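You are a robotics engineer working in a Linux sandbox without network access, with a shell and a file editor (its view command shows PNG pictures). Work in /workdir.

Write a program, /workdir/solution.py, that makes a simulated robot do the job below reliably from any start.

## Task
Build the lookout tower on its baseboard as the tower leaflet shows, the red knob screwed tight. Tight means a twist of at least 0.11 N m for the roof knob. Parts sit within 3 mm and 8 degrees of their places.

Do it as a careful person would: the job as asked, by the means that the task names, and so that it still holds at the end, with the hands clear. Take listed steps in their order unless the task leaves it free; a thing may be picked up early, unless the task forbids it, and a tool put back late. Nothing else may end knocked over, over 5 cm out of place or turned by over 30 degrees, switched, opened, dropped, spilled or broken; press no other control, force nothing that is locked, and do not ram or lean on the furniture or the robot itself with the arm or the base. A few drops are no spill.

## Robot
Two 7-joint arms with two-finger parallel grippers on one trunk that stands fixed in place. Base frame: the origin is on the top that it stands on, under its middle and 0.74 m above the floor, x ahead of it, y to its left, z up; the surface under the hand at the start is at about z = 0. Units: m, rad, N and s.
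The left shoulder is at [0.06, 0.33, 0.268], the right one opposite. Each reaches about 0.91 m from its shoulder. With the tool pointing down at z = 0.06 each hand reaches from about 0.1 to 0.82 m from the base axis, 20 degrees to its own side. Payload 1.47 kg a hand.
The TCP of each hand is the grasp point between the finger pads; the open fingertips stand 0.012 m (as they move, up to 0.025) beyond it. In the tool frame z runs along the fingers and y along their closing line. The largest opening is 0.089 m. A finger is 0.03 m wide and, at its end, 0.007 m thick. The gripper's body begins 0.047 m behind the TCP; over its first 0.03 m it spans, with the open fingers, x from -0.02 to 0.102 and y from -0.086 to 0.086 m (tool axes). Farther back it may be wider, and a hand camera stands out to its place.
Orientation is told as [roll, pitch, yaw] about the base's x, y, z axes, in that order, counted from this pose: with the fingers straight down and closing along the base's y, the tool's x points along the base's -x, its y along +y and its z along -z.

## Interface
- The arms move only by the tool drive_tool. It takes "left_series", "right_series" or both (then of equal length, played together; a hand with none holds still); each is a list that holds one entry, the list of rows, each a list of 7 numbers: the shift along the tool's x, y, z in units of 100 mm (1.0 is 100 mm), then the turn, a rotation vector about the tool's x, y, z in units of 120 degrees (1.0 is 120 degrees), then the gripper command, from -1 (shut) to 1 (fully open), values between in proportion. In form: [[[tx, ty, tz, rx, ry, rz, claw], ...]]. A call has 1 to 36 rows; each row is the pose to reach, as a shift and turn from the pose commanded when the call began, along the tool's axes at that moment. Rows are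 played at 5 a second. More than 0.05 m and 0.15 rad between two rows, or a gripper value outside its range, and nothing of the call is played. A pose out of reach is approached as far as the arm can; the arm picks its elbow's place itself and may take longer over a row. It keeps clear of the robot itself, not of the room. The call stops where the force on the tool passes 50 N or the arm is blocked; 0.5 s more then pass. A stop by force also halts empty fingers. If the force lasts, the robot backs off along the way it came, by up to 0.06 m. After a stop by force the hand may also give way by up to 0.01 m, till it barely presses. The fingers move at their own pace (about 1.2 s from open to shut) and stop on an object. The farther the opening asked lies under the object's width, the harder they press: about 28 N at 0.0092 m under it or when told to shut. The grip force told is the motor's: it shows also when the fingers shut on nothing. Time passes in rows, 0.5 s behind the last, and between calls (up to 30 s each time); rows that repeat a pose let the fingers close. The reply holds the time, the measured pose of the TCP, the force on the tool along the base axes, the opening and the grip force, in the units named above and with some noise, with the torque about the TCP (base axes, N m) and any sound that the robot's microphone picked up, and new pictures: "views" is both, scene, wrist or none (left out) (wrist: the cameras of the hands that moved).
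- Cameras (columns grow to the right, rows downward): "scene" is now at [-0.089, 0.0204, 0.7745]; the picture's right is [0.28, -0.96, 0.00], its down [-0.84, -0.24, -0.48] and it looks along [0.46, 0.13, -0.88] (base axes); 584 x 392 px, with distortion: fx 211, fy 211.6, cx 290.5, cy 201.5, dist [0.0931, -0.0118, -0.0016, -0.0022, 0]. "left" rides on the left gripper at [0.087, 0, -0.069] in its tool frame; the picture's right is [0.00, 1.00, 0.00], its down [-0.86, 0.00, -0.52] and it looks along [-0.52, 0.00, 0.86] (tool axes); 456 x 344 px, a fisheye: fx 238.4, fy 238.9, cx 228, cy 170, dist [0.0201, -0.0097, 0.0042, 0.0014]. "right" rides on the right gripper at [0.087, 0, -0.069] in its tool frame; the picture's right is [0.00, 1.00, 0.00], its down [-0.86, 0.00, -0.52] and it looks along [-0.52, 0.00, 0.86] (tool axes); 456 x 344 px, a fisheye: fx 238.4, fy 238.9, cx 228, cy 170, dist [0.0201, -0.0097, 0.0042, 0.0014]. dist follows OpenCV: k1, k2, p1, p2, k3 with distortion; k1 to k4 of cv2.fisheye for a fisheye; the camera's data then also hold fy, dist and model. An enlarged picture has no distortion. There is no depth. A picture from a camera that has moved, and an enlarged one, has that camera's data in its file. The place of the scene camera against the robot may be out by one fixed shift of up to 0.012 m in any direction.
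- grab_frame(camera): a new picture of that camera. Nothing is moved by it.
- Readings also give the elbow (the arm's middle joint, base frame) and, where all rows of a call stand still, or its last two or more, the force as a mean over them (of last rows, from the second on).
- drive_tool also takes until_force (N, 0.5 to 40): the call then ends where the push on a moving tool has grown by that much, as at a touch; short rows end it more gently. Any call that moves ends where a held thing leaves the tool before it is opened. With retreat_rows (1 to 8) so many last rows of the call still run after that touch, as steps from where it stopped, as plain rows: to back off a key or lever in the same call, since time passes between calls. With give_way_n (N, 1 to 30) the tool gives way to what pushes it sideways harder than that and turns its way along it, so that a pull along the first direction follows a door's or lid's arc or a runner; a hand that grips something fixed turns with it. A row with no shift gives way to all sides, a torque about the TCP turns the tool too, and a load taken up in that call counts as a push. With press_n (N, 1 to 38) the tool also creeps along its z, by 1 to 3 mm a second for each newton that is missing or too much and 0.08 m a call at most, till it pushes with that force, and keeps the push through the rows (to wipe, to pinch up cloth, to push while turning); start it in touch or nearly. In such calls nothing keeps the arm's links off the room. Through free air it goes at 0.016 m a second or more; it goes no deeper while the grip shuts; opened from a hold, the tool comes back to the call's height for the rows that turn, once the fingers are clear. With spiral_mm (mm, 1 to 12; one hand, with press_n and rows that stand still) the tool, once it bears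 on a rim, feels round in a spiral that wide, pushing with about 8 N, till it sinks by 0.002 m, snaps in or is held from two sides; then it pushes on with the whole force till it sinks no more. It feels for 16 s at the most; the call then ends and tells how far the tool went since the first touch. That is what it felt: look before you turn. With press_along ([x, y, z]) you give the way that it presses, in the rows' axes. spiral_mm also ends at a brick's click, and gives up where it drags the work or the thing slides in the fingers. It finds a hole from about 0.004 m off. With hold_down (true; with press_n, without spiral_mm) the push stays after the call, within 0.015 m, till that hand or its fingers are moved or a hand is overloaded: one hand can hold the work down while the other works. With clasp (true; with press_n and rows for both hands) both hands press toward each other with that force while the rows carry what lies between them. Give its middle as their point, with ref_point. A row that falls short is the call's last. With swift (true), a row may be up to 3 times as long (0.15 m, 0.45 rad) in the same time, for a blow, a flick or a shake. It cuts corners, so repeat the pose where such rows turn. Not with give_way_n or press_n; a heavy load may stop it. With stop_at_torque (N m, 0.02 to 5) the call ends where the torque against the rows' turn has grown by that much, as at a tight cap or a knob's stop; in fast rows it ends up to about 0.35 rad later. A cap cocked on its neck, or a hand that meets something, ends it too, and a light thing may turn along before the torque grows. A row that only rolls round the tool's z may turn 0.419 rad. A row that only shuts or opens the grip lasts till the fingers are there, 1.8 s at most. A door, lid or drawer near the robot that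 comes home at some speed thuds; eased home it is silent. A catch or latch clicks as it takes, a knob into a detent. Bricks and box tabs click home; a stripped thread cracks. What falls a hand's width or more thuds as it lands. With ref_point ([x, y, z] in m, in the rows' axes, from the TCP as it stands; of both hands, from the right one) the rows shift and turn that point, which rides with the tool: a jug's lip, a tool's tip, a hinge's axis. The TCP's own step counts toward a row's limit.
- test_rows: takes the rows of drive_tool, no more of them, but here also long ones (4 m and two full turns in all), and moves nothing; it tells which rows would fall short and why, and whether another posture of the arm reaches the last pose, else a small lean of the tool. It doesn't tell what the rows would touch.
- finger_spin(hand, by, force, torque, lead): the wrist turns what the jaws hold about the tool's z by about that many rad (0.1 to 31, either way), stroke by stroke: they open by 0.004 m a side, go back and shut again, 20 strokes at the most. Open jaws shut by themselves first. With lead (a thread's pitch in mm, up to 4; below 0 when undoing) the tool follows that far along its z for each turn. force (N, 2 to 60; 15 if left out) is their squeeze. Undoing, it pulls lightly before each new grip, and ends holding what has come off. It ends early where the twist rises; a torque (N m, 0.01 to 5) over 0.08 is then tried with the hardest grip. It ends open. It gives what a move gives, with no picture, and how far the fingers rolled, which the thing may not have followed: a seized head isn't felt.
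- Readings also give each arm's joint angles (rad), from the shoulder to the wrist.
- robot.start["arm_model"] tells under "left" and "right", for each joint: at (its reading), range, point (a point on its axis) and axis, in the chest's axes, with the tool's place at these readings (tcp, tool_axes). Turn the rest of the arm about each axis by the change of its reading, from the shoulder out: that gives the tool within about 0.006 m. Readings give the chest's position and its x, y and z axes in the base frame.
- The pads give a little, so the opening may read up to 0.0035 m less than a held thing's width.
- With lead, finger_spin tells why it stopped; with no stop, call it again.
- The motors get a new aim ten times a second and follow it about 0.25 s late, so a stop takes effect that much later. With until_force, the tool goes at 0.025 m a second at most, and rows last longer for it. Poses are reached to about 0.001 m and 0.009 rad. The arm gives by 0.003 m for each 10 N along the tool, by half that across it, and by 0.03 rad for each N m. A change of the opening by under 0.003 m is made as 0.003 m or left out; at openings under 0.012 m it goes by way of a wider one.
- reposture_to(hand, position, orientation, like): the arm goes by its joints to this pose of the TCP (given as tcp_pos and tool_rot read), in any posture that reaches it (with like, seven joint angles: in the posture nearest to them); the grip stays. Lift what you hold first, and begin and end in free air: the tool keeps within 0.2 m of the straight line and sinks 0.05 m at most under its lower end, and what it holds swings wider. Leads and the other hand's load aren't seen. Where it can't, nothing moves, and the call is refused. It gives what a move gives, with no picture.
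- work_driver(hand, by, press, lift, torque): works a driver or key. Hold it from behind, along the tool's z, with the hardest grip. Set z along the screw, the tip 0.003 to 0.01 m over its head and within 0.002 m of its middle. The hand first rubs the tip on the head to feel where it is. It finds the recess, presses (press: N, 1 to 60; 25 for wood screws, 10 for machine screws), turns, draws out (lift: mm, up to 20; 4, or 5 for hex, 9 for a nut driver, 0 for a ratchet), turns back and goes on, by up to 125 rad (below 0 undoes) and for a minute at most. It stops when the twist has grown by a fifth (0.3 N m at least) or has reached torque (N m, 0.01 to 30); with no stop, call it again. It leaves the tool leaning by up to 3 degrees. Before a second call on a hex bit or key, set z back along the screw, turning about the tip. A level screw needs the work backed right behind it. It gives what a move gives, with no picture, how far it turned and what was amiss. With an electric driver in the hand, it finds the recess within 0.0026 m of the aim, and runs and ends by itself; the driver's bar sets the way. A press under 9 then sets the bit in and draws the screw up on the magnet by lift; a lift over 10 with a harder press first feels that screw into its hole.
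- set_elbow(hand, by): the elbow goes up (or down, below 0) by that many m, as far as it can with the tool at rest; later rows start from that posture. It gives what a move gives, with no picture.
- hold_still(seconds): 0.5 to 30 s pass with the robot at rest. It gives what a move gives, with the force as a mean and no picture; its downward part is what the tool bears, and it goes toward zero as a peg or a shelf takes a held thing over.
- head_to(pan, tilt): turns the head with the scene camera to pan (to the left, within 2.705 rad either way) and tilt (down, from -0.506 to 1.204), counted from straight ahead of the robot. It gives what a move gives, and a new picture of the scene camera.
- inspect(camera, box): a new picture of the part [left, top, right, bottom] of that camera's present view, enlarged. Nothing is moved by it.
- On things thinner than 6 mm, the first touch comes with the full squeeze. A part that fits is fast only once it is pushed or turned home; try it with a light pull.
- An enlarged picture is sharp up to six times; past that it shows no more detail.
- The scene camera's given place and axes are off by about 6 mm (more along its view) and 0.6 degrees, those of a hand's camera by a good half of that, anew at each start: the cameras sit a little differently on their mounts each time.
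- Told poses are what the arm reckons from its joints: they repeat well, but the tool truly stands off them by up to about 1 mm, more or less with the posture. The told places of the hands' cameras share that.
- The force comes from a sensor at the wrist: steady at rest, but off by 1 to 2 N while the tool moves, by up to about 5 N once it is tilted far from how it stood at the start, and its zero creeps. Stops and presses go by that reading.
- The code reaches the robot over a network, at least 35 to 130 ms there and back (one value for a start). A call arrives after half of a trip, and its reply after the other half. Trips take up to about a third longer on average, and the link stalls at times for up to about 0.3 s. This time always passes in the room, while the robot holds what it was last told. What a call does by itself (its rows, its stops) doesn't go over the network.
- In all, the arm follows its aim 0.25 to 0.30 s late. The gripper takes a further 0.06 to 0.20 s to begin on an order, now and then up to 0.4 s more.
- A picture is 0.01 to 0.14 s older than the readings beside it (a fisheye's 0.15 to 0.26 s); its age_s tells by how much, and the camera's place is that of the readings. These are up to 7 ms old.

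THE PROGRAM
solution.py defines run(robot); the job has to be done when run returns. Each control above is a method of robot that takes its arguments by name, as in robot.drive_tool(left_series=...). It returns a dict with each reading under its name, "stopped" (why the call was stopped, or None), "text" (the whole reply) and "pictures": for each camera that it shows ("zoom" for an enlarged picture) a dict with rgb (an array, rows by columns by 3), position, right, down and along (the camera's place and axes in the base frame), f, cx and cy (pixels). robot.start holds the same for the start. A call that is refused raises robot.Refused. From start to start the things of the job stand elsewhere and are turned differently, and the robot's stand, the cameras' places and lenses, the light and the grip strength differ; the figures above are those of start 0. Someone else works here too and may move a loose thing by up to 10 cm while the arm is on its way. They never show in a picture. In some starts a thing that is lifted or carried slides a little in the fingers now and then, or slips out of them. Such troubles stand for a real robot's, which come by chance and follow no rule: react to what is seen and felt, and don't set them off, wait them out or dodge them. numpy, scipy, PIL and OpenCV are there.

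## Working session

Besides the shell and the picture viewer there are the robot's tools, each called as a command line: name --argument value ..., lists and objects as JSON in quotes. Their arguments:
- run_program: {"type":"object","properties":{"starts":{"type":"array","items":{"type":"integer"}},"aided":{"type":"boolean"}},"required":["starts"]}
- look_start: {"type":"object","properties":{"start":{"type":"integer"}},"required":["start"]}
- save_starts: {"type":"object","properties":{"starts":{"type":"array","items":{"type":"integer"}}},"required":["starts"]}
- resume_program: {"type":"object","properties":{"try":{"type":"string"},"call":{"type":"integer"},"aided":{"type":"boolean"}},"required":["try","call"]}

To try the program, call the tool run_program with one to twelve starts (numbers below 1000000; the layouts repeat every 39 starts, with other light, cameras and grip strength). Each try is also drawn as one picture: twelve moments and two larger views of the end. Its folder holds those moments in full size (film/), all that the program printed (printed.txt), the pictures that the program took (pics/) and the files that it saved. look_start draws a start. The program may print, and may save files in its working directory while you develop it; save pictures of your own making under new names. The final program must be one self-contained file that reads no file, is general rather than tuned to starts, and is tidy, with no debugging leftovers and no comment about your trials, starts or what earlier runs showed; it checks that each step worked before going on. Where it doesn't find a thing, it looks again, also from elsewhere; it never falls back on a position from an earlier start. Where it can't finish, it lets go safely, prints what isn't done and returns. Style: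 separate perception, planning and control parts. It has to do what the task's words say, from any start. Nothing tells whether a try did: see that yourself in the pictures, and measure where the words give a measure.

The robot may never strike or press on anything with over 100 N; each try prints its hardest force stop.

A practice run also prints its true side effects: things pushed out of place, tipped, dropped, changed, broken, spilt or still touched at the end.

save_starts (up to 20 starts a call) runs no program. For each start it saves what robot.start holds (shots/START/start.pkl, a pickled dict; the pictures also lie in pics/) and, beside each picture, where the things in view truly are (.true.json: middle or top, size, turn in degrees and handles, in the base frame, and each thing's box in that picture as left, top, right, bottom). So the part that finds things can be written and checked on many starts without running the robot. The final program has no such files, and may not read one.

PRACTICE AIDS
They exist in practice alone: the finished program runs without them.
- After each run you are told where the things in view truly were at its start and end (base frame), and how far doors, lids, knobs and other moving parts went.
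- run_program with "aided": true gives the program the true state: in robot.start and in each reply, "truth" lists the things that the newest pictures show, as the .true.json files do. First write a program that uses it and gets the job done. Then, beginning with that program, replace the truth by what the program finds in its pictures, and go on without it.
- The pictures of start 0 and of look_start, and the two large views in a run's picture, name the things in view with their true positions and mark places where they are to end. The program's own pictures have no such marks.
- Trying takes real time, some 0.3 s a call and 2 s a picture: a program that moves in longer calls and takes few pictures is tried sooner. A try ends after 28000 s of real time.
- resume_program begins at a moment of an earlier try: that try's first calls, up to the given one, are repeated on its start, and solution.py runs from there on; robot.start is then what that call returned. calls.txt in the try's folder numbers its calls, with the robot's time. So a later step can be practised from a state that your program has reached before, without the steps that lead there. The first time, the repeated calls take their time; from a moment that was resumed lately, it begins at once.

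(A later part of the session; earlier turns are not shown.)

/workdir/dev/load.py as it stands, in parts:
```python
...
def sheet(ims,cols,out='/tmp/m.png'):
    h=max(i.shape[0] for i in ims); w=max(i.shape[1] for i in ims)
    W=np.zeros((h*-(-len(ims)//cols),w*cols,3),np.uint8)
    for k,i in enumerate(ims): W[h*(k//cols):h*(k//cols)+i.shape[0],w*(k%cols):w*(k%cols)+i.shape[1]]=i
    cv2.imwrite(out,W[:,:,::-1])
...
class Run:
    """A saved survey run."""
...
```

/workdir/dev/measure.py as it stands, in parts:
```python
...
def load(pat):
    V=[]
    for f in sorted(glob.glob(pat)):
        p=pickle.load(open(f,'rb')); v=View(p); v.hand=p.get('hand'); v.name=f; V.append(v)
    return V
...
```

run_program --starts '[30,32,4,6,15,16,18,19,22,26,29,35]'

```text
start 30: the program ran to its end; ended at 1279 s after 550 calls; force stops 0; side effects: none; picture: runs/022_start30/film.png
truly, at the start (base frame, m): tower baseboard middle [0.283, -0.067, 0.018], turned 159.0 degrees; tower leg middle [0.188, 0.402, 0.067], turned -94.0 degrees; tower leg middle [0.184, 0.341, 0.067], turned -94.0 degrees; tower leg middle [0.18, 0.279, 0.067], turned -94.0 degrees; tower leg middle [0.176, 0.217, 0.067], turned -94.0 degrees; brace frame middle [0.325, 0.35, 0.022], turned -94.0 degrees; tower platform middle [0.218, -0.307, 0.061], turned 25.0 degrees; lookout room middle [0.437, -0.443, 0.031], turned -148.0 degrees; tower roof middle [0.445, -0.288, 0.027], turned -91.0 degrees; toy ladder middle [0.221, 0.186, 0.077], turned -54.0 degrees; roof knob middle [0.22, -0.478, 0.021], turned 76.0 degrees; long rough log middle [0.218, -0.77, 0.137], turned -91.0 degrees; short rough log middle [0.172, -0.75, 0.137], turned -91.0 degrees; shortest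 rough log middle [0.125, -0.74, 0.137], turned -90.0 degrees; longest rough log middle [0.305, -0.8, 0.137], turned -89.0 degrees; long notched log middle [0.372, -0.749, 0.145], turned -90.0 degrees
truly, at the end (base frame, m): tower baseboard middle [0.283, -0.067, 0.018], turned 159.0 degrees; tower leg middle [0.324, -0.06, 0.079], turned -126.0 degrees; tower leg middle [0.257, -0.035, 0.079], turned -41.0 degrees; tower leg middle [0.232, -0.102, 0.079], turned -38.0 degrees; tower leg middle [0.299, -0.128, 0.079], turned -150.0 degrees; brace frame middle [0.278, -0.082, 0.074], turned 159.0 degrees; tower platform middle [0.278, -0.081, 0.178], turned 70.0 degrees; lookout room middle [0.278, -0.082, 0.16], turned -21.0 degrees; tower roof middle [0.278, -0.081, 0.2], turned -20.0 degrees; toy ladder middle [0.302, -0.018, 0.089], turned -20.0 degrees; roof knob middle [0.278, -0.081, 0.234], turned -66.0 degrees; long notched log middle [0.372, -0.749, 0.145], turned -90.0 degrees; short rough log middle [0.172, -0.75, 0.137], turned -91.0 degrees; long rough log middle [0.218, -0.77, 0.137], turned -91.0 degrees; shortest rough log middle [0.125, -0.74, 0.137], turned -90.0 degrees; mitre lock knob middle [0.017, -0.72, 0.187], turned to -0.0 degrees (shut 0.0, open 120.0)
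truly, parts that move: mitre lock knob turns from 0 (shut) to 120 (open) degrees: -0 at the start, -0 to -0 on the way, -0 at the end
knob: the knob is not where it was
ladder: the ladder slipped out of the fingers
ladder: the ladder slipped out of the fingers
The tower is built.
calls 550 pics 129 cpu 168

start 32: the program ran to its end; ended at 1130 s after 540 calls; force stops 0; side effects: none; picture: runs/022_start32/film.png
truly, at the start (base frame, m): tower baseboard middle [0.313, 0.054, 0.018], turned -164.0 degrees; tower leg middle [0.178, 0.489, 0.067], turned -84.0 degrees; tower leg middle [0.185, 0.427, 0.067], turned -84.0 degrees; tower leg middle [0.191, 0.366, 0.067], turned -84.0 degrees; tower leg middle [0.197, 0.304, 0.067], turned -84.0 degrees; brace frame middle [0.322, 0.46, 0.022], turned -84.0 degrees; tower platform middle [0.264, -0.16, 0.061], turned 68.0 degrees; lookout room middle [0.312, -0.368, 0.031], turned -115.0 degrees; tower roof middle [0.196, -0.355, 0.026], turned -163.0 degrees; toy ladder middle [0.394, 0.338, 0.077], turned 42.0 degrees; roof knob middle [0.154, -0.295, 0.012], turned 118.0 degrees; tower leaflet middle [0.604, -0.175, 0.133], turned -90.0 degrees; steamer leaflet middle [0.604, 0.285, 0.133], turned -90.0 degrees; lookout board middle [0.344, -0.29, 0.005], turned -91.0 degrees; trestle board middle [0.277, 0.405, 0.009], turned -84.0 degrees
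truly, at the end (base frame, m): tower baseboard middle [0.313, 0.054, 0.018], turned -164.0 degrees; tower leg middle [0.341, 0.085, 0.079], turned -112.0 degrees; tower leg middle [0.273, 0.064, 0.079], turned 154.0 degrees; tower leg middle [0.362, 0.015, 0.079], turned 106.0 degrees; tower leg middle [0.292, -0.005, 0.079], turned -168.0 degrees; brace frame middle [0.317, 0.04, 0.074], turned -164.0 degrees; tower platform middle [0.317, 0.04, 0.178], turned 106.0 degrees; lookout room middle [0.317, 0.04, 0.16], turned -74.0 degrees; tower roof middle [0.317, 0.04, 0.2], turned 16.0 degrees; toy ladder middle [0.298, 0.105, 0.089], turned -163.0 degrees; roof knob middle [0.317, 0.04, 0.234], turned -165.0 degrees; long notched log middle [0.372, -0.649, 0.145], turned -91.0 degrees; short rough log middle [0.172, -0.65, 0.137], turned -92.0 degrees; long rough log middle [0.218, -0.67, 0.137], turned -91.0 degrees; shortest rough log middle [0.125, -0.64, 0.137], turned -90.0 degrees; long notched log middle [0.407, -0.65, 0.145], turned -91.0 degrees
truly, parts that move: mitre lock knob turns from 0 (shut) to 120 (open) degrees: -0 at the start, -0 to -0 on the way, -0 at the end; mitre gauge head turns from 0 (shut) to 60 (open) degrees: -0 at the start, -0 to -0 on the way, -0 at the end
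lookout room: the lookout room slipped out of the fingers
lookout room: the lookout room slipped out of the fingers
roof: the roof slipped out of the fingers
The tower is built.
calls 540 pics 132 cpu 96

start 4: the program ran to its end; ended at 1028 s after 465 calls; force stops 0; side effects: none; picture: runs/022_start4/film.png
truly, at the start (base frame, m): tower baseboard middle [0.294, 0.073, 0.018], turned 119.0 degrees; tower leg middle [0.199, 0.48, 0.067], turned -80.0 degrees; tower leg middle [0.21, 0.419, 0.067], turned -80.0 degrees; tower leg middle [0.221, 0.358, 0.067], turned -80.0 degrees; tower leg middle [0.232, 0.297, 0.067], turned -80.0 degrees; brace frame middle [0.345, 0.463, 0.022], turned -80.0 degrees; tower platform middle [0.185, -0.138, 0.06], turned -29.0 degrees; lookout room middle [0.254, -0.38, 0.031], turned 165.0 degrees; tower roof middle [0.384, -0.205, 0.027], turned -9.0 degrees; toy ladder middle [0.299, 0.328, 0.077], turned 125.0 degrees; roof knob middle [0.337, -0.329, 0.021], turned -74.0 degrees; steamer leaflet middle [0.604, 0.285, 0.133], turned -90.0 degrees; tower leaflet middle [0.585, -0.181, 0.133], turned -90.0 degrees; lookout board middle [0.303, -0.29, 0.005], turned -104.0 degrees; trestle board middle [0.304, 0.404, 0.009], turned -80.0 degrees
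truly, at the end (base frame, m): tower baseboard middle [0.294, 0.072, 0.018], turned 118.0 degrees; tower leg middle [0.33, 0.051, 0.079], turned 160.0 degrees; tower leg middle [0.295, 0.114, 0.079], turned 106.0 degrees; tower leg middle [0.266, 0.017, 0.079], turned 144.0 degrees; tower leg middle [0.232, 0.08, 0.079], turned 144.0 degrees; brace frame middle [0.281, 0.065, 0.074], turned 118.0 degrees; tower platform middle [0.28, 0.065, 0.178], turned 118.0 degrees; lookout room middle [0.28, 0.065, 0.16], turned 28.0 degrees; tower roof middle [0.28, 0.065, 0.2], turned 28.0 degrees; toy ladder middle [0.341, 0.098, 0.089], turned 119.0 degrees; roof knob middle [0.28, 0.065, 0.234], turned -123.0 degrees; long notched log middle [0.372, -0.649, 0.145], turned -90.0 degrees; short rough log middle [0.172, -0.65, 0.137], turned -91.0 degrees; long rough log middle [0.218, -0.67, 0.137], turned -91.0 degrees; shortest rough log middle [0.125, -0.64, 0.137], turned -90.0 degrees; long notched log middle [0.407, -0.65, 0.145], turned -91.0 degrees
brace frame: the brace frame slipped out of the fingers
The tower is built.
calls 465 pics 110 cpu 96

start 6: the program ran to its end; ended at 1006 s after 463 calls; force stops 0; side effects: none; picture: runs/022_start6/film.png
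truly, at the start (base frame, m): tower baseboard middle [0.307, 0.029, 0.018], turned 95.0 degrees; tower leg middle [0.219, 0.448, 0.067], turned -93.0 degrees; tower leg middle [0.215, 0.386, 0.067], turned -93.0 degrees; tower leg middle [0.212, 0.325, 0.067], turned -93.0 degrees; tower leg middle [0.208, 0.263, 0.067], turned -93.0 degrees; brace frame middle [0.356, 0.397, 0.022], turned -93.0 degrees; tower platform middle [0.195, -0.156, 0.061], turned 31.0 degrees; lookout room middle [0.41, -0.294, 0.031], turned -85.0 degrees; tower roof middle [0.4, -0.18, 0.027], turned 49.0 degrees; toy ladder middle [0.411, 0.27, 0.077], turned 158.0 degrees; roof knob middle [0.391, -0.378, 0.021], turned 119.0 degrees; tower leaflet middle [0.592, -0.206, 0.133], turned -91.0 degrees; lookout board middle [0.279, -0.269, 0.005], turned -98.0 degrees; steamer leaflet middle [0.604, 0.285, 0.133], turned -90.0 degrees; trestle board middle [0.303, 0.35, 0.009], turned -93.0 degrees
truly, at the end (base frame, m): tower baseboard middle [0.307, 0.029, 0.018], turned 95.0 degrees; tower leg middle [0.331, -0.005, 0.079], turned 142.0 degrees; tower leg middle [0.325, 0.066, 0.079], turned 71.0 degrees; tower leg middle [0.26, -0.011, 0.079], turned 95.0 degrees; tower leg middle [0.253, 0.06, 0.079], turned -62.0 degrees; brace frame middle [0.292, 0.027, 0.074], turned 5.0 degrees; tower platform middle [0.292, 0.028, 0.178], turned -175.0 degrees; lookout room middle [0.292, 0.027, 0.16], turned -85.0 degrees; tower roof middle [0.292, 0.028, 0.2], turned 5.0 degrees; toy ladder middle [0.36, 0.033, 0.089], turned 95.0 degrees; roof knob middle [0.292, 0.028, 0.234], turned 74.0 degrees; long notched log middle [0.372, -0.649, 0.145], turned -91.0 degrees; short rough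 log middle [0.172, -0.65, 0.137], turned -92.0 degrees; long rough log middle [0.218, -0.67, 0.137], turned -91.0 degrees; shortest rough log middle [0.125, -0.64, 0.137], turned -90.0 degrees; long notched log middle [0.407, -0.65, 0.145], turned -91.0 degrees
truly, parts that move: mitre lock knob turns from 0 (shut) to 120 (open) degrees: -0 at the start, -0 to -0 on the way, -0 at the end
leg 4: the leg slipped out of the fingers
The tower is built.
calls 463 pics 111 cpu 89

start 15: the program ran to its end; ended at 21 s after 14 calls; force stops 0; side effects: none; picture: runs/022_start15/film.png
truly, at the start (base frame, m): tower baseboard middle [0.321, -0.074, 0.018], turned -180.0 degrees; tower leg middle [0.219, 0.375, 0.067], turned -95.0 degrees; tower leg middle [0.214, 0.313, 0.067], turned -95.0 degrees; tower leg middle [0.208, 0.251, 0.067], turned -95.0 degrees; tower leg middle [0.203, 0.19, 0.067], turned -95.0 degrees; brace frame middle [0.355, 0.319, 0.022], turned -95.0 degrees; tower platform middle [0.212, -0.362, 0.061], turned 77.0 degrees; lookout room middle [0.176, -0.495, 0.031], turned 89.0 degrees; tower roof middle [0.368, -0.274, 0.027], turned 160.0 degrees; toy ladder middle [0.292, 0.234, 0.077], turned -152.0 degrees; roof knob middle [0.463, -0.438, 0.012], turned 22.0 degrees; steamer leaflet middle [0.604, 0.185, 0.133], turned -90.0 degrees; tower leaflet middle [0.58, -0.299, 0.133], turned -91.0 degrees; lookout board middle [0.284, -0.382, 0.005], turned -95.0 degrees; trestle board middle [0.301, 0.274, 0.009], turned -95.0 degrees
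truly, at the end (base frame, m): tower baseboard middle [0.321, -0.074, 0.018], turned -180.0 degrees; tower leg middle [0.219, 0.375, 0.067], turned -95.0 degrees; tower leg middle [0.214, 0.313, 0.067], turned -95.0 degrees; tower leg middle [0.208, 0.251, 0.067], turned -95.0 degrees; tower leg middle [0.203, 0.19, 0.067], turned -95.0 degrees; brace frame middle [0.355, 0.319, 0.022], turned -95.0 degrees; tower platform middle [0.212, -0.362, 0.061], turned 77.0 degrees; lookout room middle [0.176, -0.495, 0.031], turned 89.0 degrees; tower roof middle [0.368, -0.274, 0.027], turned 160.0 degrees; toy ladder middle [0.292, 0.234, 0.077], turned -152.0 degrees; roof knob middle [0.463, -0.438, 0.012], turned 22.0 degrees; long notched log middle [0.372, -0.749, 0.145], turned -91.0 degrees; short rough log middle [0.172, -0.75, 0.137], turned -92.0 degrees; long rough log middle [0.218, -0.77, 0.137], turned -91.0 degrees; shortest rough log middle [0.125, -0.74, 0.137], turned -90.0 degrees; mitre lock knob middle [0.017, -0.72, 0.187], turned to -0.0 degrees (shut 0.0, open 120.0)
truly, parts that move: mitre lock knob turns from 0 (shut) to 120 (open) degrees: -0 at the start, -0 to -0 on the way, -0 at the end
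Giving up: the baseboard is not to be seen
Not done: leg 1, leg 2, leg 3, leg 4, brace frame, platform, lookout room, roof, knob, ladder
calls 14 pics 4 cpu 1

start 16: the program ran to its end; ended at 1090 s after 466 calls; force stops 0; side effects: none; picture: runs/022_start16/film.png
truly, at the start (base frame, m): tower baseboard middle [0.304, -0.103, 0.018], turned 71.0 degrees; tower leg middle [0.195, 0.338, 0.067], turned -90.0 degrees; tower leg middle [0.195, 0.276, 0.067], turned -90.0 degrees; tower leg middle [0.195, 0.214, 0.067], turned -90.0 degrees; tower leg middle [0.195, 0.152, 0.067], turned -90.0 degrees; brace frame middle [0.335, 0.295, 0.022], turned -90.0 degrees; tower platform middle [0.213, -0.406, 0.061], turned 37.0 degrees; lookout room middle [0.437, -0.433, 0.031], turned -172.0 degrees; tower roof middle [0.356, -0.282, 0.027], turned 87.0 degrees; toy ladder middle [0.484, 0.163, 0.042], turned -90.0 degrees; roof knob middle [0.374, -0.505, 0.021], turned -167.0 degrees; steamer leaflet middle [0.604, 0.185, 0.133], turned -90.0 degrees; lookout board middle [0.34, -0.393, 0.005], turned -88.0 degrees; tower leaflet middle [0.604, -0.275, 0.133], turned -90.0 degrees; long notched log middle [0.372, -0.749, 0.145], turned -91.0 degrees; long notched log middle [0.407, -0.75, 0.145], turned -91.0 degrees
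truly, at the end (base frame, m): tower baseboard middle [0.304, -0.103, 0.018], turned 71.0 degrees; tower leg middle [0.245, -0.12, 0.079], turned -120.0 degrees; tower leg middle [0.268, -0.052, 0.079], turned -109.0 degrees; tower leg middle [0.336, -0.075, 0.079], turned -61.0 degrees; tower leg middle [0.313, -0.143, 0.079], turned -15.0 degrees; brace frame middle [0.29, -0.098, 0.074], turned 71.0 degrees; tower platform middle [0.29, -0.098, 0.178], turned -19.0 degrees; lookout room middle [0.291, -0.098, 0.16], turned -109.0 degrees; tower roof middle [0.29, -0.098, 0.2], turned 161.0 degrees; toy ladder middle [0.354, -0.12, 0.089], turned 71.0 degrees; roof knob middle [0.29, -0.098, 0.234], turned 105.0 degrees; long notched log middle [0.372, -0.749, 0.145], turned -91.0 degrees; short rough log middle [0.172, -0.75, 0.137], turned -92.0 degrees; long rough log middle [0.218, -0.77, 0.137], turned -91.0 degrees; shortest rough log middle [0.125, -0.74, 0.137], turned -90.0 degrees; mitre lock knob middle [0.017, -0.72, 0.187], turned to -0.0 degrees (shut 0.0, open 120.0)
truly, parts that move: mitre lock knob turns from 0 (shut) to 120 (open) degrees: -0 at the start, -0 to -0 on the way, -0 at the end
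knob: the knob is not where it was
The tower is built.
calls 466 pics 112 cpu 121

start 18: the program ran to its end; ended at 1107 s after 503 calls; force stops 0; side effects: none; picture: runs/022_start18/film.png
truly, at the start (base frame, m): tower baseboard middle [0.253, 0.151, 0.018], turned 26.0 degrees; tower leg middle [0.259, 0.529, 0.067], turned -93.0 degrees; tower leg middle [0.256, 0.468, 0.067], turned -93.0 degrees; tower leg middle [0.253, 0.406, 0.067], turned -93.0 degrees; tower leg middle [0.25, 0.344, 0.067], turned -93.0 degrees; brace frame middle [0.397, 0.48, 0.022], turned -93.0 degrees; tower platform middle [0.189, -0.196, 0.061], turned -97.0 degrees; lookout room middle [0.221, -0.348, 0.031], turned -69.0 degrees; tower roof middle [0.34, -0.087, 0.027], turned 39.0 degrees; toy ladder middle [0.298, 0.462, 0.077], turned -111.0 degrees; roof knob middle [0.411, -0.231, 0.021], turned 38.0 degrees; tower leaflet middle [0.595, -0.137, 0.133], turned -88.0 degrees; lookout board middle [0.283, -0.221, 0.005], turned -79.0 degrees; trestle board middle [0.344, 0.432, 0.009], turned -93.0 degrees
truly, at the end (base frame, m): tower baseboard middle [0.253, 0.15, 0.018], turned 26.0 degrees; tower leg middle [0.23, 0.116, 0.079], turned 24.0 degrees; tower leg middle [0.198, 0.18, 0.079], turned 120.0 degrees; tower leg middle [0.263, 0.212, 0.079], turned -171.0 degrees; tower leg middle [0.294, 0.147, 0.079], turned -41.0 degrees; brace frame middle [0.246, 0.164, 0.074], turned -154.0 degrees; tower platform middle [0.246, 0.164, 0.178], turned 116.0 degrees; lookout room middle [0.246, 0.164, 0.16], turned -154.0 degrees; tower roof middle [0.246, 0.163, 0.2], turned 26.0 degrees; toy ladder middle [0.275, 0.103, 0.089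], turned -155.0 degrees; roof knob middle [0.246, 0.164, 0.234], turned 96.0 degrees; long rough log middle [0.218, -0.62, 0.137], turned -91.0 degrees; long notched log middle [0.372, -0.599, 0.145], turned -91.0 degrees; short rough log middle [0.172, -0.6, 0.137], turned -92.0 degrees; longest rough log middle [0.305, -0.65, 0.137], turned -89.0 degrees; shortest rough log middle [0.125, -0.59, 0.137], turned -90.0 degrees
truly, parts that move: mitre lock knob turns from 0 (shut) to 120 (open) degrees: -0 at the start, -0 to -0 on the way, -0 at the end; mitre gauge head turns from 0 (shut) to 60 (open) degrees: -0 at the start, -0 to -0 on the way, -0 at the end
lookout room: something has been moved
knob: the knob is not where it was
The tower is built.
calls 503 pics 122 cpu 103

start 19: the program ran to its end; ended at 1187 s after 537 calls; force stops 0; side effects: none; picture: runs/022_start19/film.png
truly, at the start (base frame, m): tower baseboard middle [0.268, 0.098, 0.018], turned 59.0 degrees; tower leg middle [0.188, 0.474, 0.067], turned -70.0 degrees; tower leg middle [0.21, 0.415, 0.067], turned -70.0 degrees; tower leg middle [0.231, 0.357, 0.067], turned -70.0 degrees; tower leg middle [0.252, 0.299, 0.067], turned -70.0 degrees; brace frame middle [0.335, 0.481, 0.022], turned -70.0 degrees; tower platform middle [0.195, -0.202, 0.061], turned 43.0 degrees; lookout room middle [0.177, -0.349, 0.031], turned -123.0 degrees; tower roof middle [0.377, -0.128, 0.027], turned -98.0 degrees; toy ladder middle [0.353, 0.394, 0.077], turned 96.0 degrees; roof knob middle [0.338, -0.246, 0.021], turned -12.0 degrees; tower leaflet middle [0.579, -0.184, 0.133], turned -91.0 degrees; lookout board middle [0.308, -0.24, 0.005], turned -86.0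 degrees; long notched log middle [0.477, -0.65, 0.145], turned -90.0 degrees; long notched log middle [0.442, -0.65, 0.145], turned -90.0 degrees; steamer leaflet middle [0.604, 0.285, 0.133], turned -90.0 degrees
truly, at the end (base frame, m): tower baseboard middle [0.266, 0.097, 0.018], turned 57.0 degrees; tower leg middle [0.303, 0.116, 0.079], turned -82.0 degrees; tower leg middle [0.242, 0.155, 0.079], turned -122.0 degrees; tower leg middle [0.204, 0.094, 0.079], turned -123.0 degrees; tower leg middle [0.264, 0.056, 0.079], turned 171.0 degrees; brace frame middle [0.253, 0.106, 0.074], turned -123.0 degrees; tower platform middle [0.253, 0.106, 0.178], turned -33.0 degrees; lookout room middle [0.253, 0.106, 0.16], turned -33.0 degrees; tower roof middle [0.253, 0.106, 0.2], turned -33.0 degrees; toy ladder middle [0.31, 0.069, 0.089], turned 58.0 degrees; roof knob middle [0.253, 0.106, 0.234], turned -119.0 degrees; long notched log middle [0.372, -0.649, 0.145], turned -90.0 degrees; short rough log middle [0.172, -0.65, 0.137], turned -91.0 degrees; long rough log middle [0.218, -0.67, 0.137], turned -91.0 degrees; shortest rough log middle [0.125, -0.64, 0.137], turned -90.0 degrees; long notched log middle [0.407, -0.65, 0.145], turned -91.0 degrees
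truly, parts that move: mitre lock knob turns from 0 (shut) to 120 (open) degrees: -0 at the start, -0 to -0 on the way, -0 at the end; mitre gauge head turns from 0 (shut) to 60 (open) degrees: -0 at the start, -0 to -0 on the way, -0 at the end
leg 4: the leg slipped out of the fingers
leg 4: the leg is not where it was
The tower is built.
calls 537 pics 128 cpu 95

start 22: the program ran to its end; ended at 1316 s after 570 calls; force stops 0; side effects: none; picture: runs/022_start22/film.png
truly, at the start (base frame, m): tower baseboard middle [0.347, 0.062, 0.018], turned -169.0 degrees; tower leg middle [0.208, 0.477, 0.067], turned -98.0 degrees; tower leg middle [0.199, 0.416, 0.067], turned -98.0 degrees; tower leg middle [0.19, 0.355, 0.067], turned -98.0 degrees; tower leg middle [0.182, 0.293, 0.067], turned -98.0 degrees; brace frame middle [0.341, 0.415, 0.022], turned -98.0 degrees; tower platform middle [0.26, -0.173, 0.061], turned -173.0 degrees; lookout room middle [0.179, -0.367, 0.031], turned 80.0 degrees; tower roof middle [0.405, -0.173, 0.027], turned 41.0 degrees; toy ladder middle [0.403, 0.237, 0.077], turned 159.0 degrees; roof knob middle [0.389, -0.281, 0.021], turned 91.0 degrees; tower leaflet middle [0.587, -0.205, 0.133], turned -88.0 degrees; steamer leaflet middle [0.604, 0.285, 0.133], turned -90.0 degrees; lookout board middle [0.306, -0.268, 0.005], turned -87.0 degrees; trestle board middle [0.284, 0.373, 0.009], turned -98.0 degrees
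truly, at the end (base frame, m): tower baseboard middle [0.347, 0.062, 0.018], turned -169.0 degrees; tower leg middle [0.378, 0.089, 0.079], turned 74.0 degrees; tower leg middle [0.308, 0.075, 0.079], turned 64.0 degrees; tower leg middle [0.322, 0.005, 0.079], turned 156.0 degrees; tower leg middle [0.392, 0.019, 0.079], turned -160.0 degrees; brace frame middle [0.35, 0.047, 0.074], turned 101.0 degrees; tower platform middle [0.35, 0.047, 0.178], turned 102.0 degrees; lookout room middle [0.351, 0.047, 0.16], turned 102.0 degrees; tower roof middle [0.351, 0.047, 0.2], turned -78.0 degrees; toy ladder middle [0.337, 0.114, 0.089], turned 11.0 degrees; roof knob middle [0.35, 0.047, 0.234], turned -15.0 degrees; long notched log middle [0.372, -0.649, 0.145], turned -90.0 degrees; short rough log middle [0.172, -0.65, 0.137], turned -91.0 degrees; long rough log middle [0.218, -0.67, 0.137], turned -91.0 degrees; shortest rough log middle [0.125, -0.64, 0.137], turned -90.0 degrees; long notched log middle [0.407, -0.65, 0.145], turned -91.0 degrees
truly, parts that move: mitre lock knob turns from 0 (shut) to 120 (open) degrees: -0 at the start, -0 to -0 on the way, -0 at the end; mitre gauge head turns from 0 (shut) to 60 (open) degrees: -0 at the start, -0 to -0 on the way, -0 at the end
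leg 1: the leg slipped out of the fingers
lookout room: the lookout room slipped out of the fingers
lookout room: the arm cannot get down there and up again
ladder: the ladder slipped out of the fingers
The tower is built.
calls 570 pics 135 cpu 138

start 26: the program ran to its end; ended at 1042 s after 472 calls; force stops 0; side effects: none; picture: runs/022_start26/film.png
truly, at the start (base frame, m): tower baseboard middle [0.346, 0.07, 0.018], turned 7.0 degrees; tower leg middle [0.191, 0.559, 0.067], turned -93.0 degrees; tower leg middle [0.187, 0.498, 0.067], turned -93.0 degrees; tower leg middle [0.184, 0.436, 0.067], turned -93.0 degrees; tower leg middle [0.18, 0.374, 0.067], turned -93.0 degrees; brace frame middle [0.328, 0.508, 0.022], turned -93.0 degrees; tower platform middle [0.39, -0.161, 0.061], turned -8.0 degrees; lookout room middle [0.357, -0.317, 0.031], turned 54.0 degrees; tower roof middle [0.2, -0.345, 0.027], turned -102.0 degrees; toy ladder middle [0.41, 0.383, 0.077], turned 12.0 degrees; roof knob middle [0.448, -0.339, 0.021], turned 60.0 degrees; steamer leaflet middle [0.604, 0.335, 0.133], turned -90.0 degrees; tower leaflet middle [0.601, -0.206, 0.133], turned -89.0 degrees; lookout board middle [0.341, -0.249, 0.005], turned -89.0 degrees; trestle board middle [0.275, 0.461, 0.009], turned -93.0 degrees
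truly, at the end (base frame, m): tower baseboard middle [0.346, 0.07, 0.018], turned 7.0 degrees; tower leg middle [0.314, 0.045, 0.079], turned 74.0 degrees; tower leg middle [0.385, 0.054, 0.079], turned -62.0 degrees; tower leg middle [0.376, 0.126, 0.079], turned -39.0 degrees; tower leg middle [0.304, 0.116, 0.079], turned -86.0 degrees; brace frame middle [0.345, 0.085, 0.074], turned 7.0 degrees; tower platform middle [0.345, 0.085, 0.178], turned 8.0 degrees; lookout room middle [0.344, 0.086, 0.16], turned 8.0 degrees; tower roof middle [0.344, 0.086, 0.2], turned 98.0 degrees; toy ladder middle [0.353, 0.018, 0.089], turned -173.0 degrees; roof knob middle [0.345, 0.085, 0.234], turned -86.0 degrees; long rough log middle [0.218, -0.62, 0.137], turned -91.0 degrees; long notched log middle [0.372, -0.599, 0.145], turned -91.0 degrees; short rough log middle [0.172, -0.6, 0.137], turned -92.0 degrees; longest rough log middle [0.305, -0.65, 0.137], turned -89.0 degrees; shortest rough log middle [0.125, -0.59, 0.137], turned -90.0 degrees
truly, parts that move: mitre lock knob turns from 0 (shut) to 120 (open) degrees: -0 at the start, -0 to -0 on the way, -0 at the end; mitre gauge head turns from 0 (shut) to 60 (open) degrees: -0 at the start, -0 to -0 on the way, -0 at the end
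roof: the roof is not where it was
The tower is built.
calls 472 pics 112 cpu 88

start 29: the program ran to its end; ended at 1060 s after 462 calls; force stops 0; side effects: none; picture: runs/022_start29/film.png
truly, at the start (base frame, m): tower baseboard middle [0.324, 0.143, 0.018], turned -116.0 degrees; tower leg middle [0.236, 0.539, 0.067], turned -92.0 degrees; tower leg middle [0.233, 0.477, 0.067], turned -92.0 degrees; tower leg middle [0.231, 0.415, 0.067], turned -92.0 degrees; tower leg middle [0.228, 0.353, 0.067], turned -92.0 degrees; brace frame middle [0.374, 0.49, 0.022], turned -92.0 degrees; tower platform middle [0.321, -0.091, 0.061], turned 160.0 degrees; lookout room middle [0.173, -0.123, 0.03], turned -122.0 degrees; tower roof middle [0.331, -0.255, 0.027], turned 168.0 degrees; toy ladder middle [0.403, 0.358, 0.077], turned 147.0 degrees; roof knob middle [0.507, -0.304, 0.012], turned 178.0 degrees; tower leaflet middle [0.598, -0.064, 0.133], turned -90.0 degrees; steamer leaflet middle [0.604, 0.385, 0.133], turned -90.0 degrees; trestle board middle [0.322, 0.443, 0.009], turned -92.0 degrees; lookout board middle [0.315, -0.181, 0.005], turned -95.0 degrees
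truly, at the end (base frame, m): tower baseboard middle [0.324, 0.143, 0.018], turned -116.0 degrees; tower leg middle [0.321, 0.184, 0.079], turned -54.0 degrees; tower leg middle [0.289, 0.12, 0.079], turned -85.0 degrees; tower leg middle [0.354, 0.088, 0.079], turned -66.0 degrees; tower leg middle [0.385, 0.153, 0.079], turned -57.0 degrees; brace frame middle [0.337, 0.136, 0.074], turned -117.0 degrees; tower platform middle [0.337, 0.136, 0.178], turned -116.0 degrees; lookout room middle [0.337, 0.136, 0.16], turned 154.0 degrees; tower roof middle [0.337, 0.136, 0.2], turned -26.0 degrees; toy ladder middle [0.276, 0.167, 0.089], turned -117.0 degrees; roof knob middle [0.337, 0.136, 0.234], turned 60.0 degrees; long rough log middle [0.218, -0.57, 0.137], turned -91.0 degrees; short rough log middle [0.172, -0.55, 0.137], turned -92.0 degrees; long notched log middle [0.372, -0.549, 0.145], turned -91.0 degrees; longest rough log middle [0.305, -0.6, 0.137], turned -89.0 degrees; long notched log middle [0.407, -0.55, 0.145], turned -91.0 degrees
truly, parts that move: mitre lock knob turns from 0 (shut) to 120 (open) degrees: -0 at the start, -0 to -0 on the way, -0 at the end; mitre gauge head turns from 0 (shut) to 60 (open) degrees: -0 at the start, -0 to -0 on the way, -0 at the end
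The tower is built.
calls 462 pics 110 cpu 93

start 35: the program ran to its end; ended at 1012 s after 457 calls; force stops 0; side effects: none; picture: runs/022_start35/film.png
truly, at the start (base frame, m): tower baseboard middle [0.281, 0.077, 0.018], turned -69.0 degrees; tower leg middle [0.227, 0.477, 0.067], turned -83.0 degrees; tower leg middle [0.235, 0.416, 0.067], turned -83.0 degrees; tower leg middle [0.243, 0.354, 0.067], turned -83.0 degrees; tower leg middle [0.251, 0.293, 0.067], turned -83.0 degrees; brace frame middle [0.371, 0.452, 0.022], turned -83.0 degrees; tower platform middle [0.182, -0.164, 0.061], turned -14.0 degrees; lookout room middle [0.289, -0.309, 0.031], turned -52.0 degrees; tower roof middle [0.185, -0.381, 0.026], turned 4.0 degrees; toy ladder middle [0.441, 0.289, 0.077], turned 14.0 degrees; roof knob middle [0.412, -0.251, 0.021], turned -13.0 degrees; tower leaflet middle [0.59, -0.166, 0.133], turned -89.0 degrees; steamer leaflet middle [0.604, 0.285, 0.133], turned -90.0 degrees; lookout board middle [0.309, -0.25, 0.005], turned -78.0 degrees; trestle board middle [0.328, 0.396, 0.009], turned -83.0 degrees
truly, at the end (base frame, m): tower baseboard middle [0.281, 0.077, 0.018], turned -69.0 degrees; tower leg middle [0.249, 0.103, 0.079], turned 157.0 degrees; tower leg middle [0.275, 0.036, 0.079], turned -96.0 degrees; tower leg middle [0.316, 0.128, 0.079], turned -59.0 degrees; tower leg middle [0.342, 0.061, 0.079], turned -38.0 degrees; brace frame middle [0.295, 0.082, 0.074], turned 20.0 degrees; tower platform middle [0.295, 0.082, 0.178], turned 21.0 degrees; lookout room middle [0.296, 0.082, 0.16], turned -70.0 degrees; tower roof middle [0.296, 0.082, 0.2], turned 111.0 degrees; toy ladder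 middle [0.232, 0.058, 0.089], turned 111.0 degrees; roof knob middle [0.295, 0.082, 0.234], turned 70.0 degrees; long notched log middle [0.372, -0.649, 0.145], turned -91.0 degrees; short rough log middle [0.172, -0.65, 0.137], turned -92.0 degrees; long rough log middle [0.218, -0.67, 0.137], turned -91.0 degrees; shortest rough log middle [0.125, -0.64, 0.137], turned -90.0 degrees; long notched log middle [0.407, -0.65, 0.145], turned -91.0 degrees
truly, parts that move: mitre gauge head turns from 0 (shut) to 60 (open) degrees: -0 at the start, -0 to -0 on the way, -0 at the end
The tower is built.
calls 457 pics 107 cpu 84
```

```bash
cd /workdir; cat runs/022_start15/log.txt | grep -v '   err' | cut -c1-170; cat dev/p25_find.py; grep -n -B1 -A32 'def shows' dev/p20_view.py; python3 - <<'EOF'
exec(open('/workdir/dev/load.py').read())
R=Run('/workdir/runs/022_start15')
print(R.world.wall,[r.get('tint') for r in R.recs])
sheet([R.scene.rgb.astype(np.uint8)]+[v.rgb.astype(np.uint8) for v in R.views[:2]],3)
EOF
```

```text
    .1 t=3.3 repos l n=0  p=[0.2599, 0.3803, 0.4596] r=[0.0, -0.002, -3.138] F=[0.2, 0.0, -0.1] T=[0.0, 0.02, 0.0] w=0.0888 
    .2 t=5.0 repos r n=0  p=[0.2703, -0.0601, 0.3324] r=[-0.003, 0.002, 0.347] F=[-0.1, -0.2, 0.1] T=[0.03, -0.01, 0.01] w=0.0888 
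    .5 t=9.5 repos r n=0  p=[0.4116, -0.0837, 0.3174] r=[0.0, 0.002, -2.098] F=[0.0, -0.1, 0.2] T=[0.02, 0.0, 0.01] w=0.0888 
    .8 t=12.8 repos r n=0  p=[0.3521, 0.0538, 0.3169] r=[-0.005, -0.002, -0.693] F=[0.3, -0.3, -0.1] T=[0.04, 0.05, 0.01] w=0.0888 
    .11 t=17.6 repos r n=0  p=[0.2859, -0.1656, 0.3176] r=[-0.002, 0.002, 2.793] F=[0.2, -0.1, -0.1] T=[0.01, 0.03, 0.01] w=0.0888 
    .14 t=21.4 repos r n=0  p=[0.2597, -0.5003, 0.4604] r=[0.002, 0.0, 3.138] F=[0.1, 0.0, 0.0] T=[0.0, 0.02, 0.01] w=0.0888 


def table_points(xs, ys, height=0.0):
    x, y = np.meshgrid(xs, ys, indexing='ij')
    return np.stack([x, y, np.full_like(x, height)], -1)


def learn_table_tint(view):
    """Notes how the green table looks to this camera: the commonest greenish tint on the table's plane."""
    pixels = view.project(table_points(np.arange(0.0, 0.48, 0.01), np.arange(-0.42, 0.52, 0.01)))
    tints = view.sample(pixels[view.inside(pixels)], view.tint)
    greenish = tints[(tints[:, 0] < -0.04) & (tints[:, 1] < -0.12) & (tints[:, 2] > np.log(25))]
    if len(greenish) < 50:
        return False
    near = np.linalg.norm(greenish[::3, None, :2] - greenish[None, :, :2], axis=2) < 0.06
    view.device.table_tint = np.median(greenish[near[near.sum(1).argmax()]], 0)
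    return True


def guess_wall(view):
    """About the y of the table's left edge, where a wall rises, from a view of the whole table."""
    ys = np.arange(-0.9, 0.9, 0.004)
    pixels = view.project(table_points(np.arange(-0.06, 0.5, 0.004), ys))
    tints = view.sample(pixels, view.tint) - view.device.table_tint
    green = view.inside(pixels) & (tints[..., 0] < 0.09) & (np.abs(tints[..., 1]) < 0.2) & (tints[..., 2] > -1.3)
    columns = ndimage.uniform_filter1d(green.sum(0).astype(float), 3)
    width, band = int(round(World.TABLE_WIDTH / 0.004)), 8
    kernel = np.concatenate([-np.ones(band), np.ones(band), np.zeros(width - 2 * band), np.ones(band), -np.ones(band)])
    right = ys[np.correlate(np.minimum(columns, 25), kernel, 'valid').argmax() + band] - 0.002
    return right + World.TABLE_WIDTH

133-
134:    def shows(self, colour):
135-        """The pixels of that colour."""
136-        low, high = COLOURS[colour]
137-        tint = self.tint - self.device.table_tint
138-        return np.all((tint >= low) & (tint <= high), axis=2)
139-
140-    @functools.cached_property
141-    def edges(self):
142-        """Per pixel: how clearly an edge runs through it, and the direction across that edge."""
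143-        dx, dy = (cv2.Sobel(self.smooth, cv2.CV_32F, *order, scale=0.25) for order in ((1, 0), (0, 1)))
144-        xx, yy, xy = (cv2.GaussianBlur((a * b).sum(2), (0, 0), 0.6) for a, b in ((dx, dx), (dy, dy), (dx, dy)))
145-        angle = 0.5 * np.arctan2(2 * xy, xx - yy)
146-        contrast = np.sqrt(np.hypot(xx - yy, 2 * xy)) / (np.linalg.norm(self.smooth, axis=2) + 60)
147-        grid = np.dstack(np.meshgrid(*map(np.arange, contrast.shape[::-1]))).astype(np.float32)
148-        across = np.dstack([np.cos(angle), np.sin(angle)])
149-        crest = np.all([contrast >= cv2.remap(contrast, grid + k * across, None, cv2.INTER_LINEAR) for k in (-1, 1)], 0)
150-        return np.sqrt(np.clip((contrast - 0.03) / 0.12, 0, 1)) * crest, angle
151-
152-    def scale_at(self, point):
153-        """Pixels a metre at that point."""
154-        return self.focal[0] / np.linalg.norm(point - self.eye)
155-
156-
157-class EdgeSearch:
158-    """The steps of colour that one view shows across a shape's expected edges."""
159-
160-    PEAKS = 4
161-
162-    def __init__(self, view, shape, place, reach, covers=()):
163-        self.view, self.camera = view, view.camera
164-        points, tangents = shape.edges_from(apply(inverse(place), view.eye))
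165-        world = apply(place, points)
166-        pixels = view.project(world)
0.5500000000000002 [None, array([-0.4046322 , -0.90719336,  3.901466  ], dtype=float32), array([-0.261846 , -0.7453255,  3.9821472], dtype=float32), array([-0.36974108, -0.8548611 ,  3.8777056 ], dtype=float32)]
```

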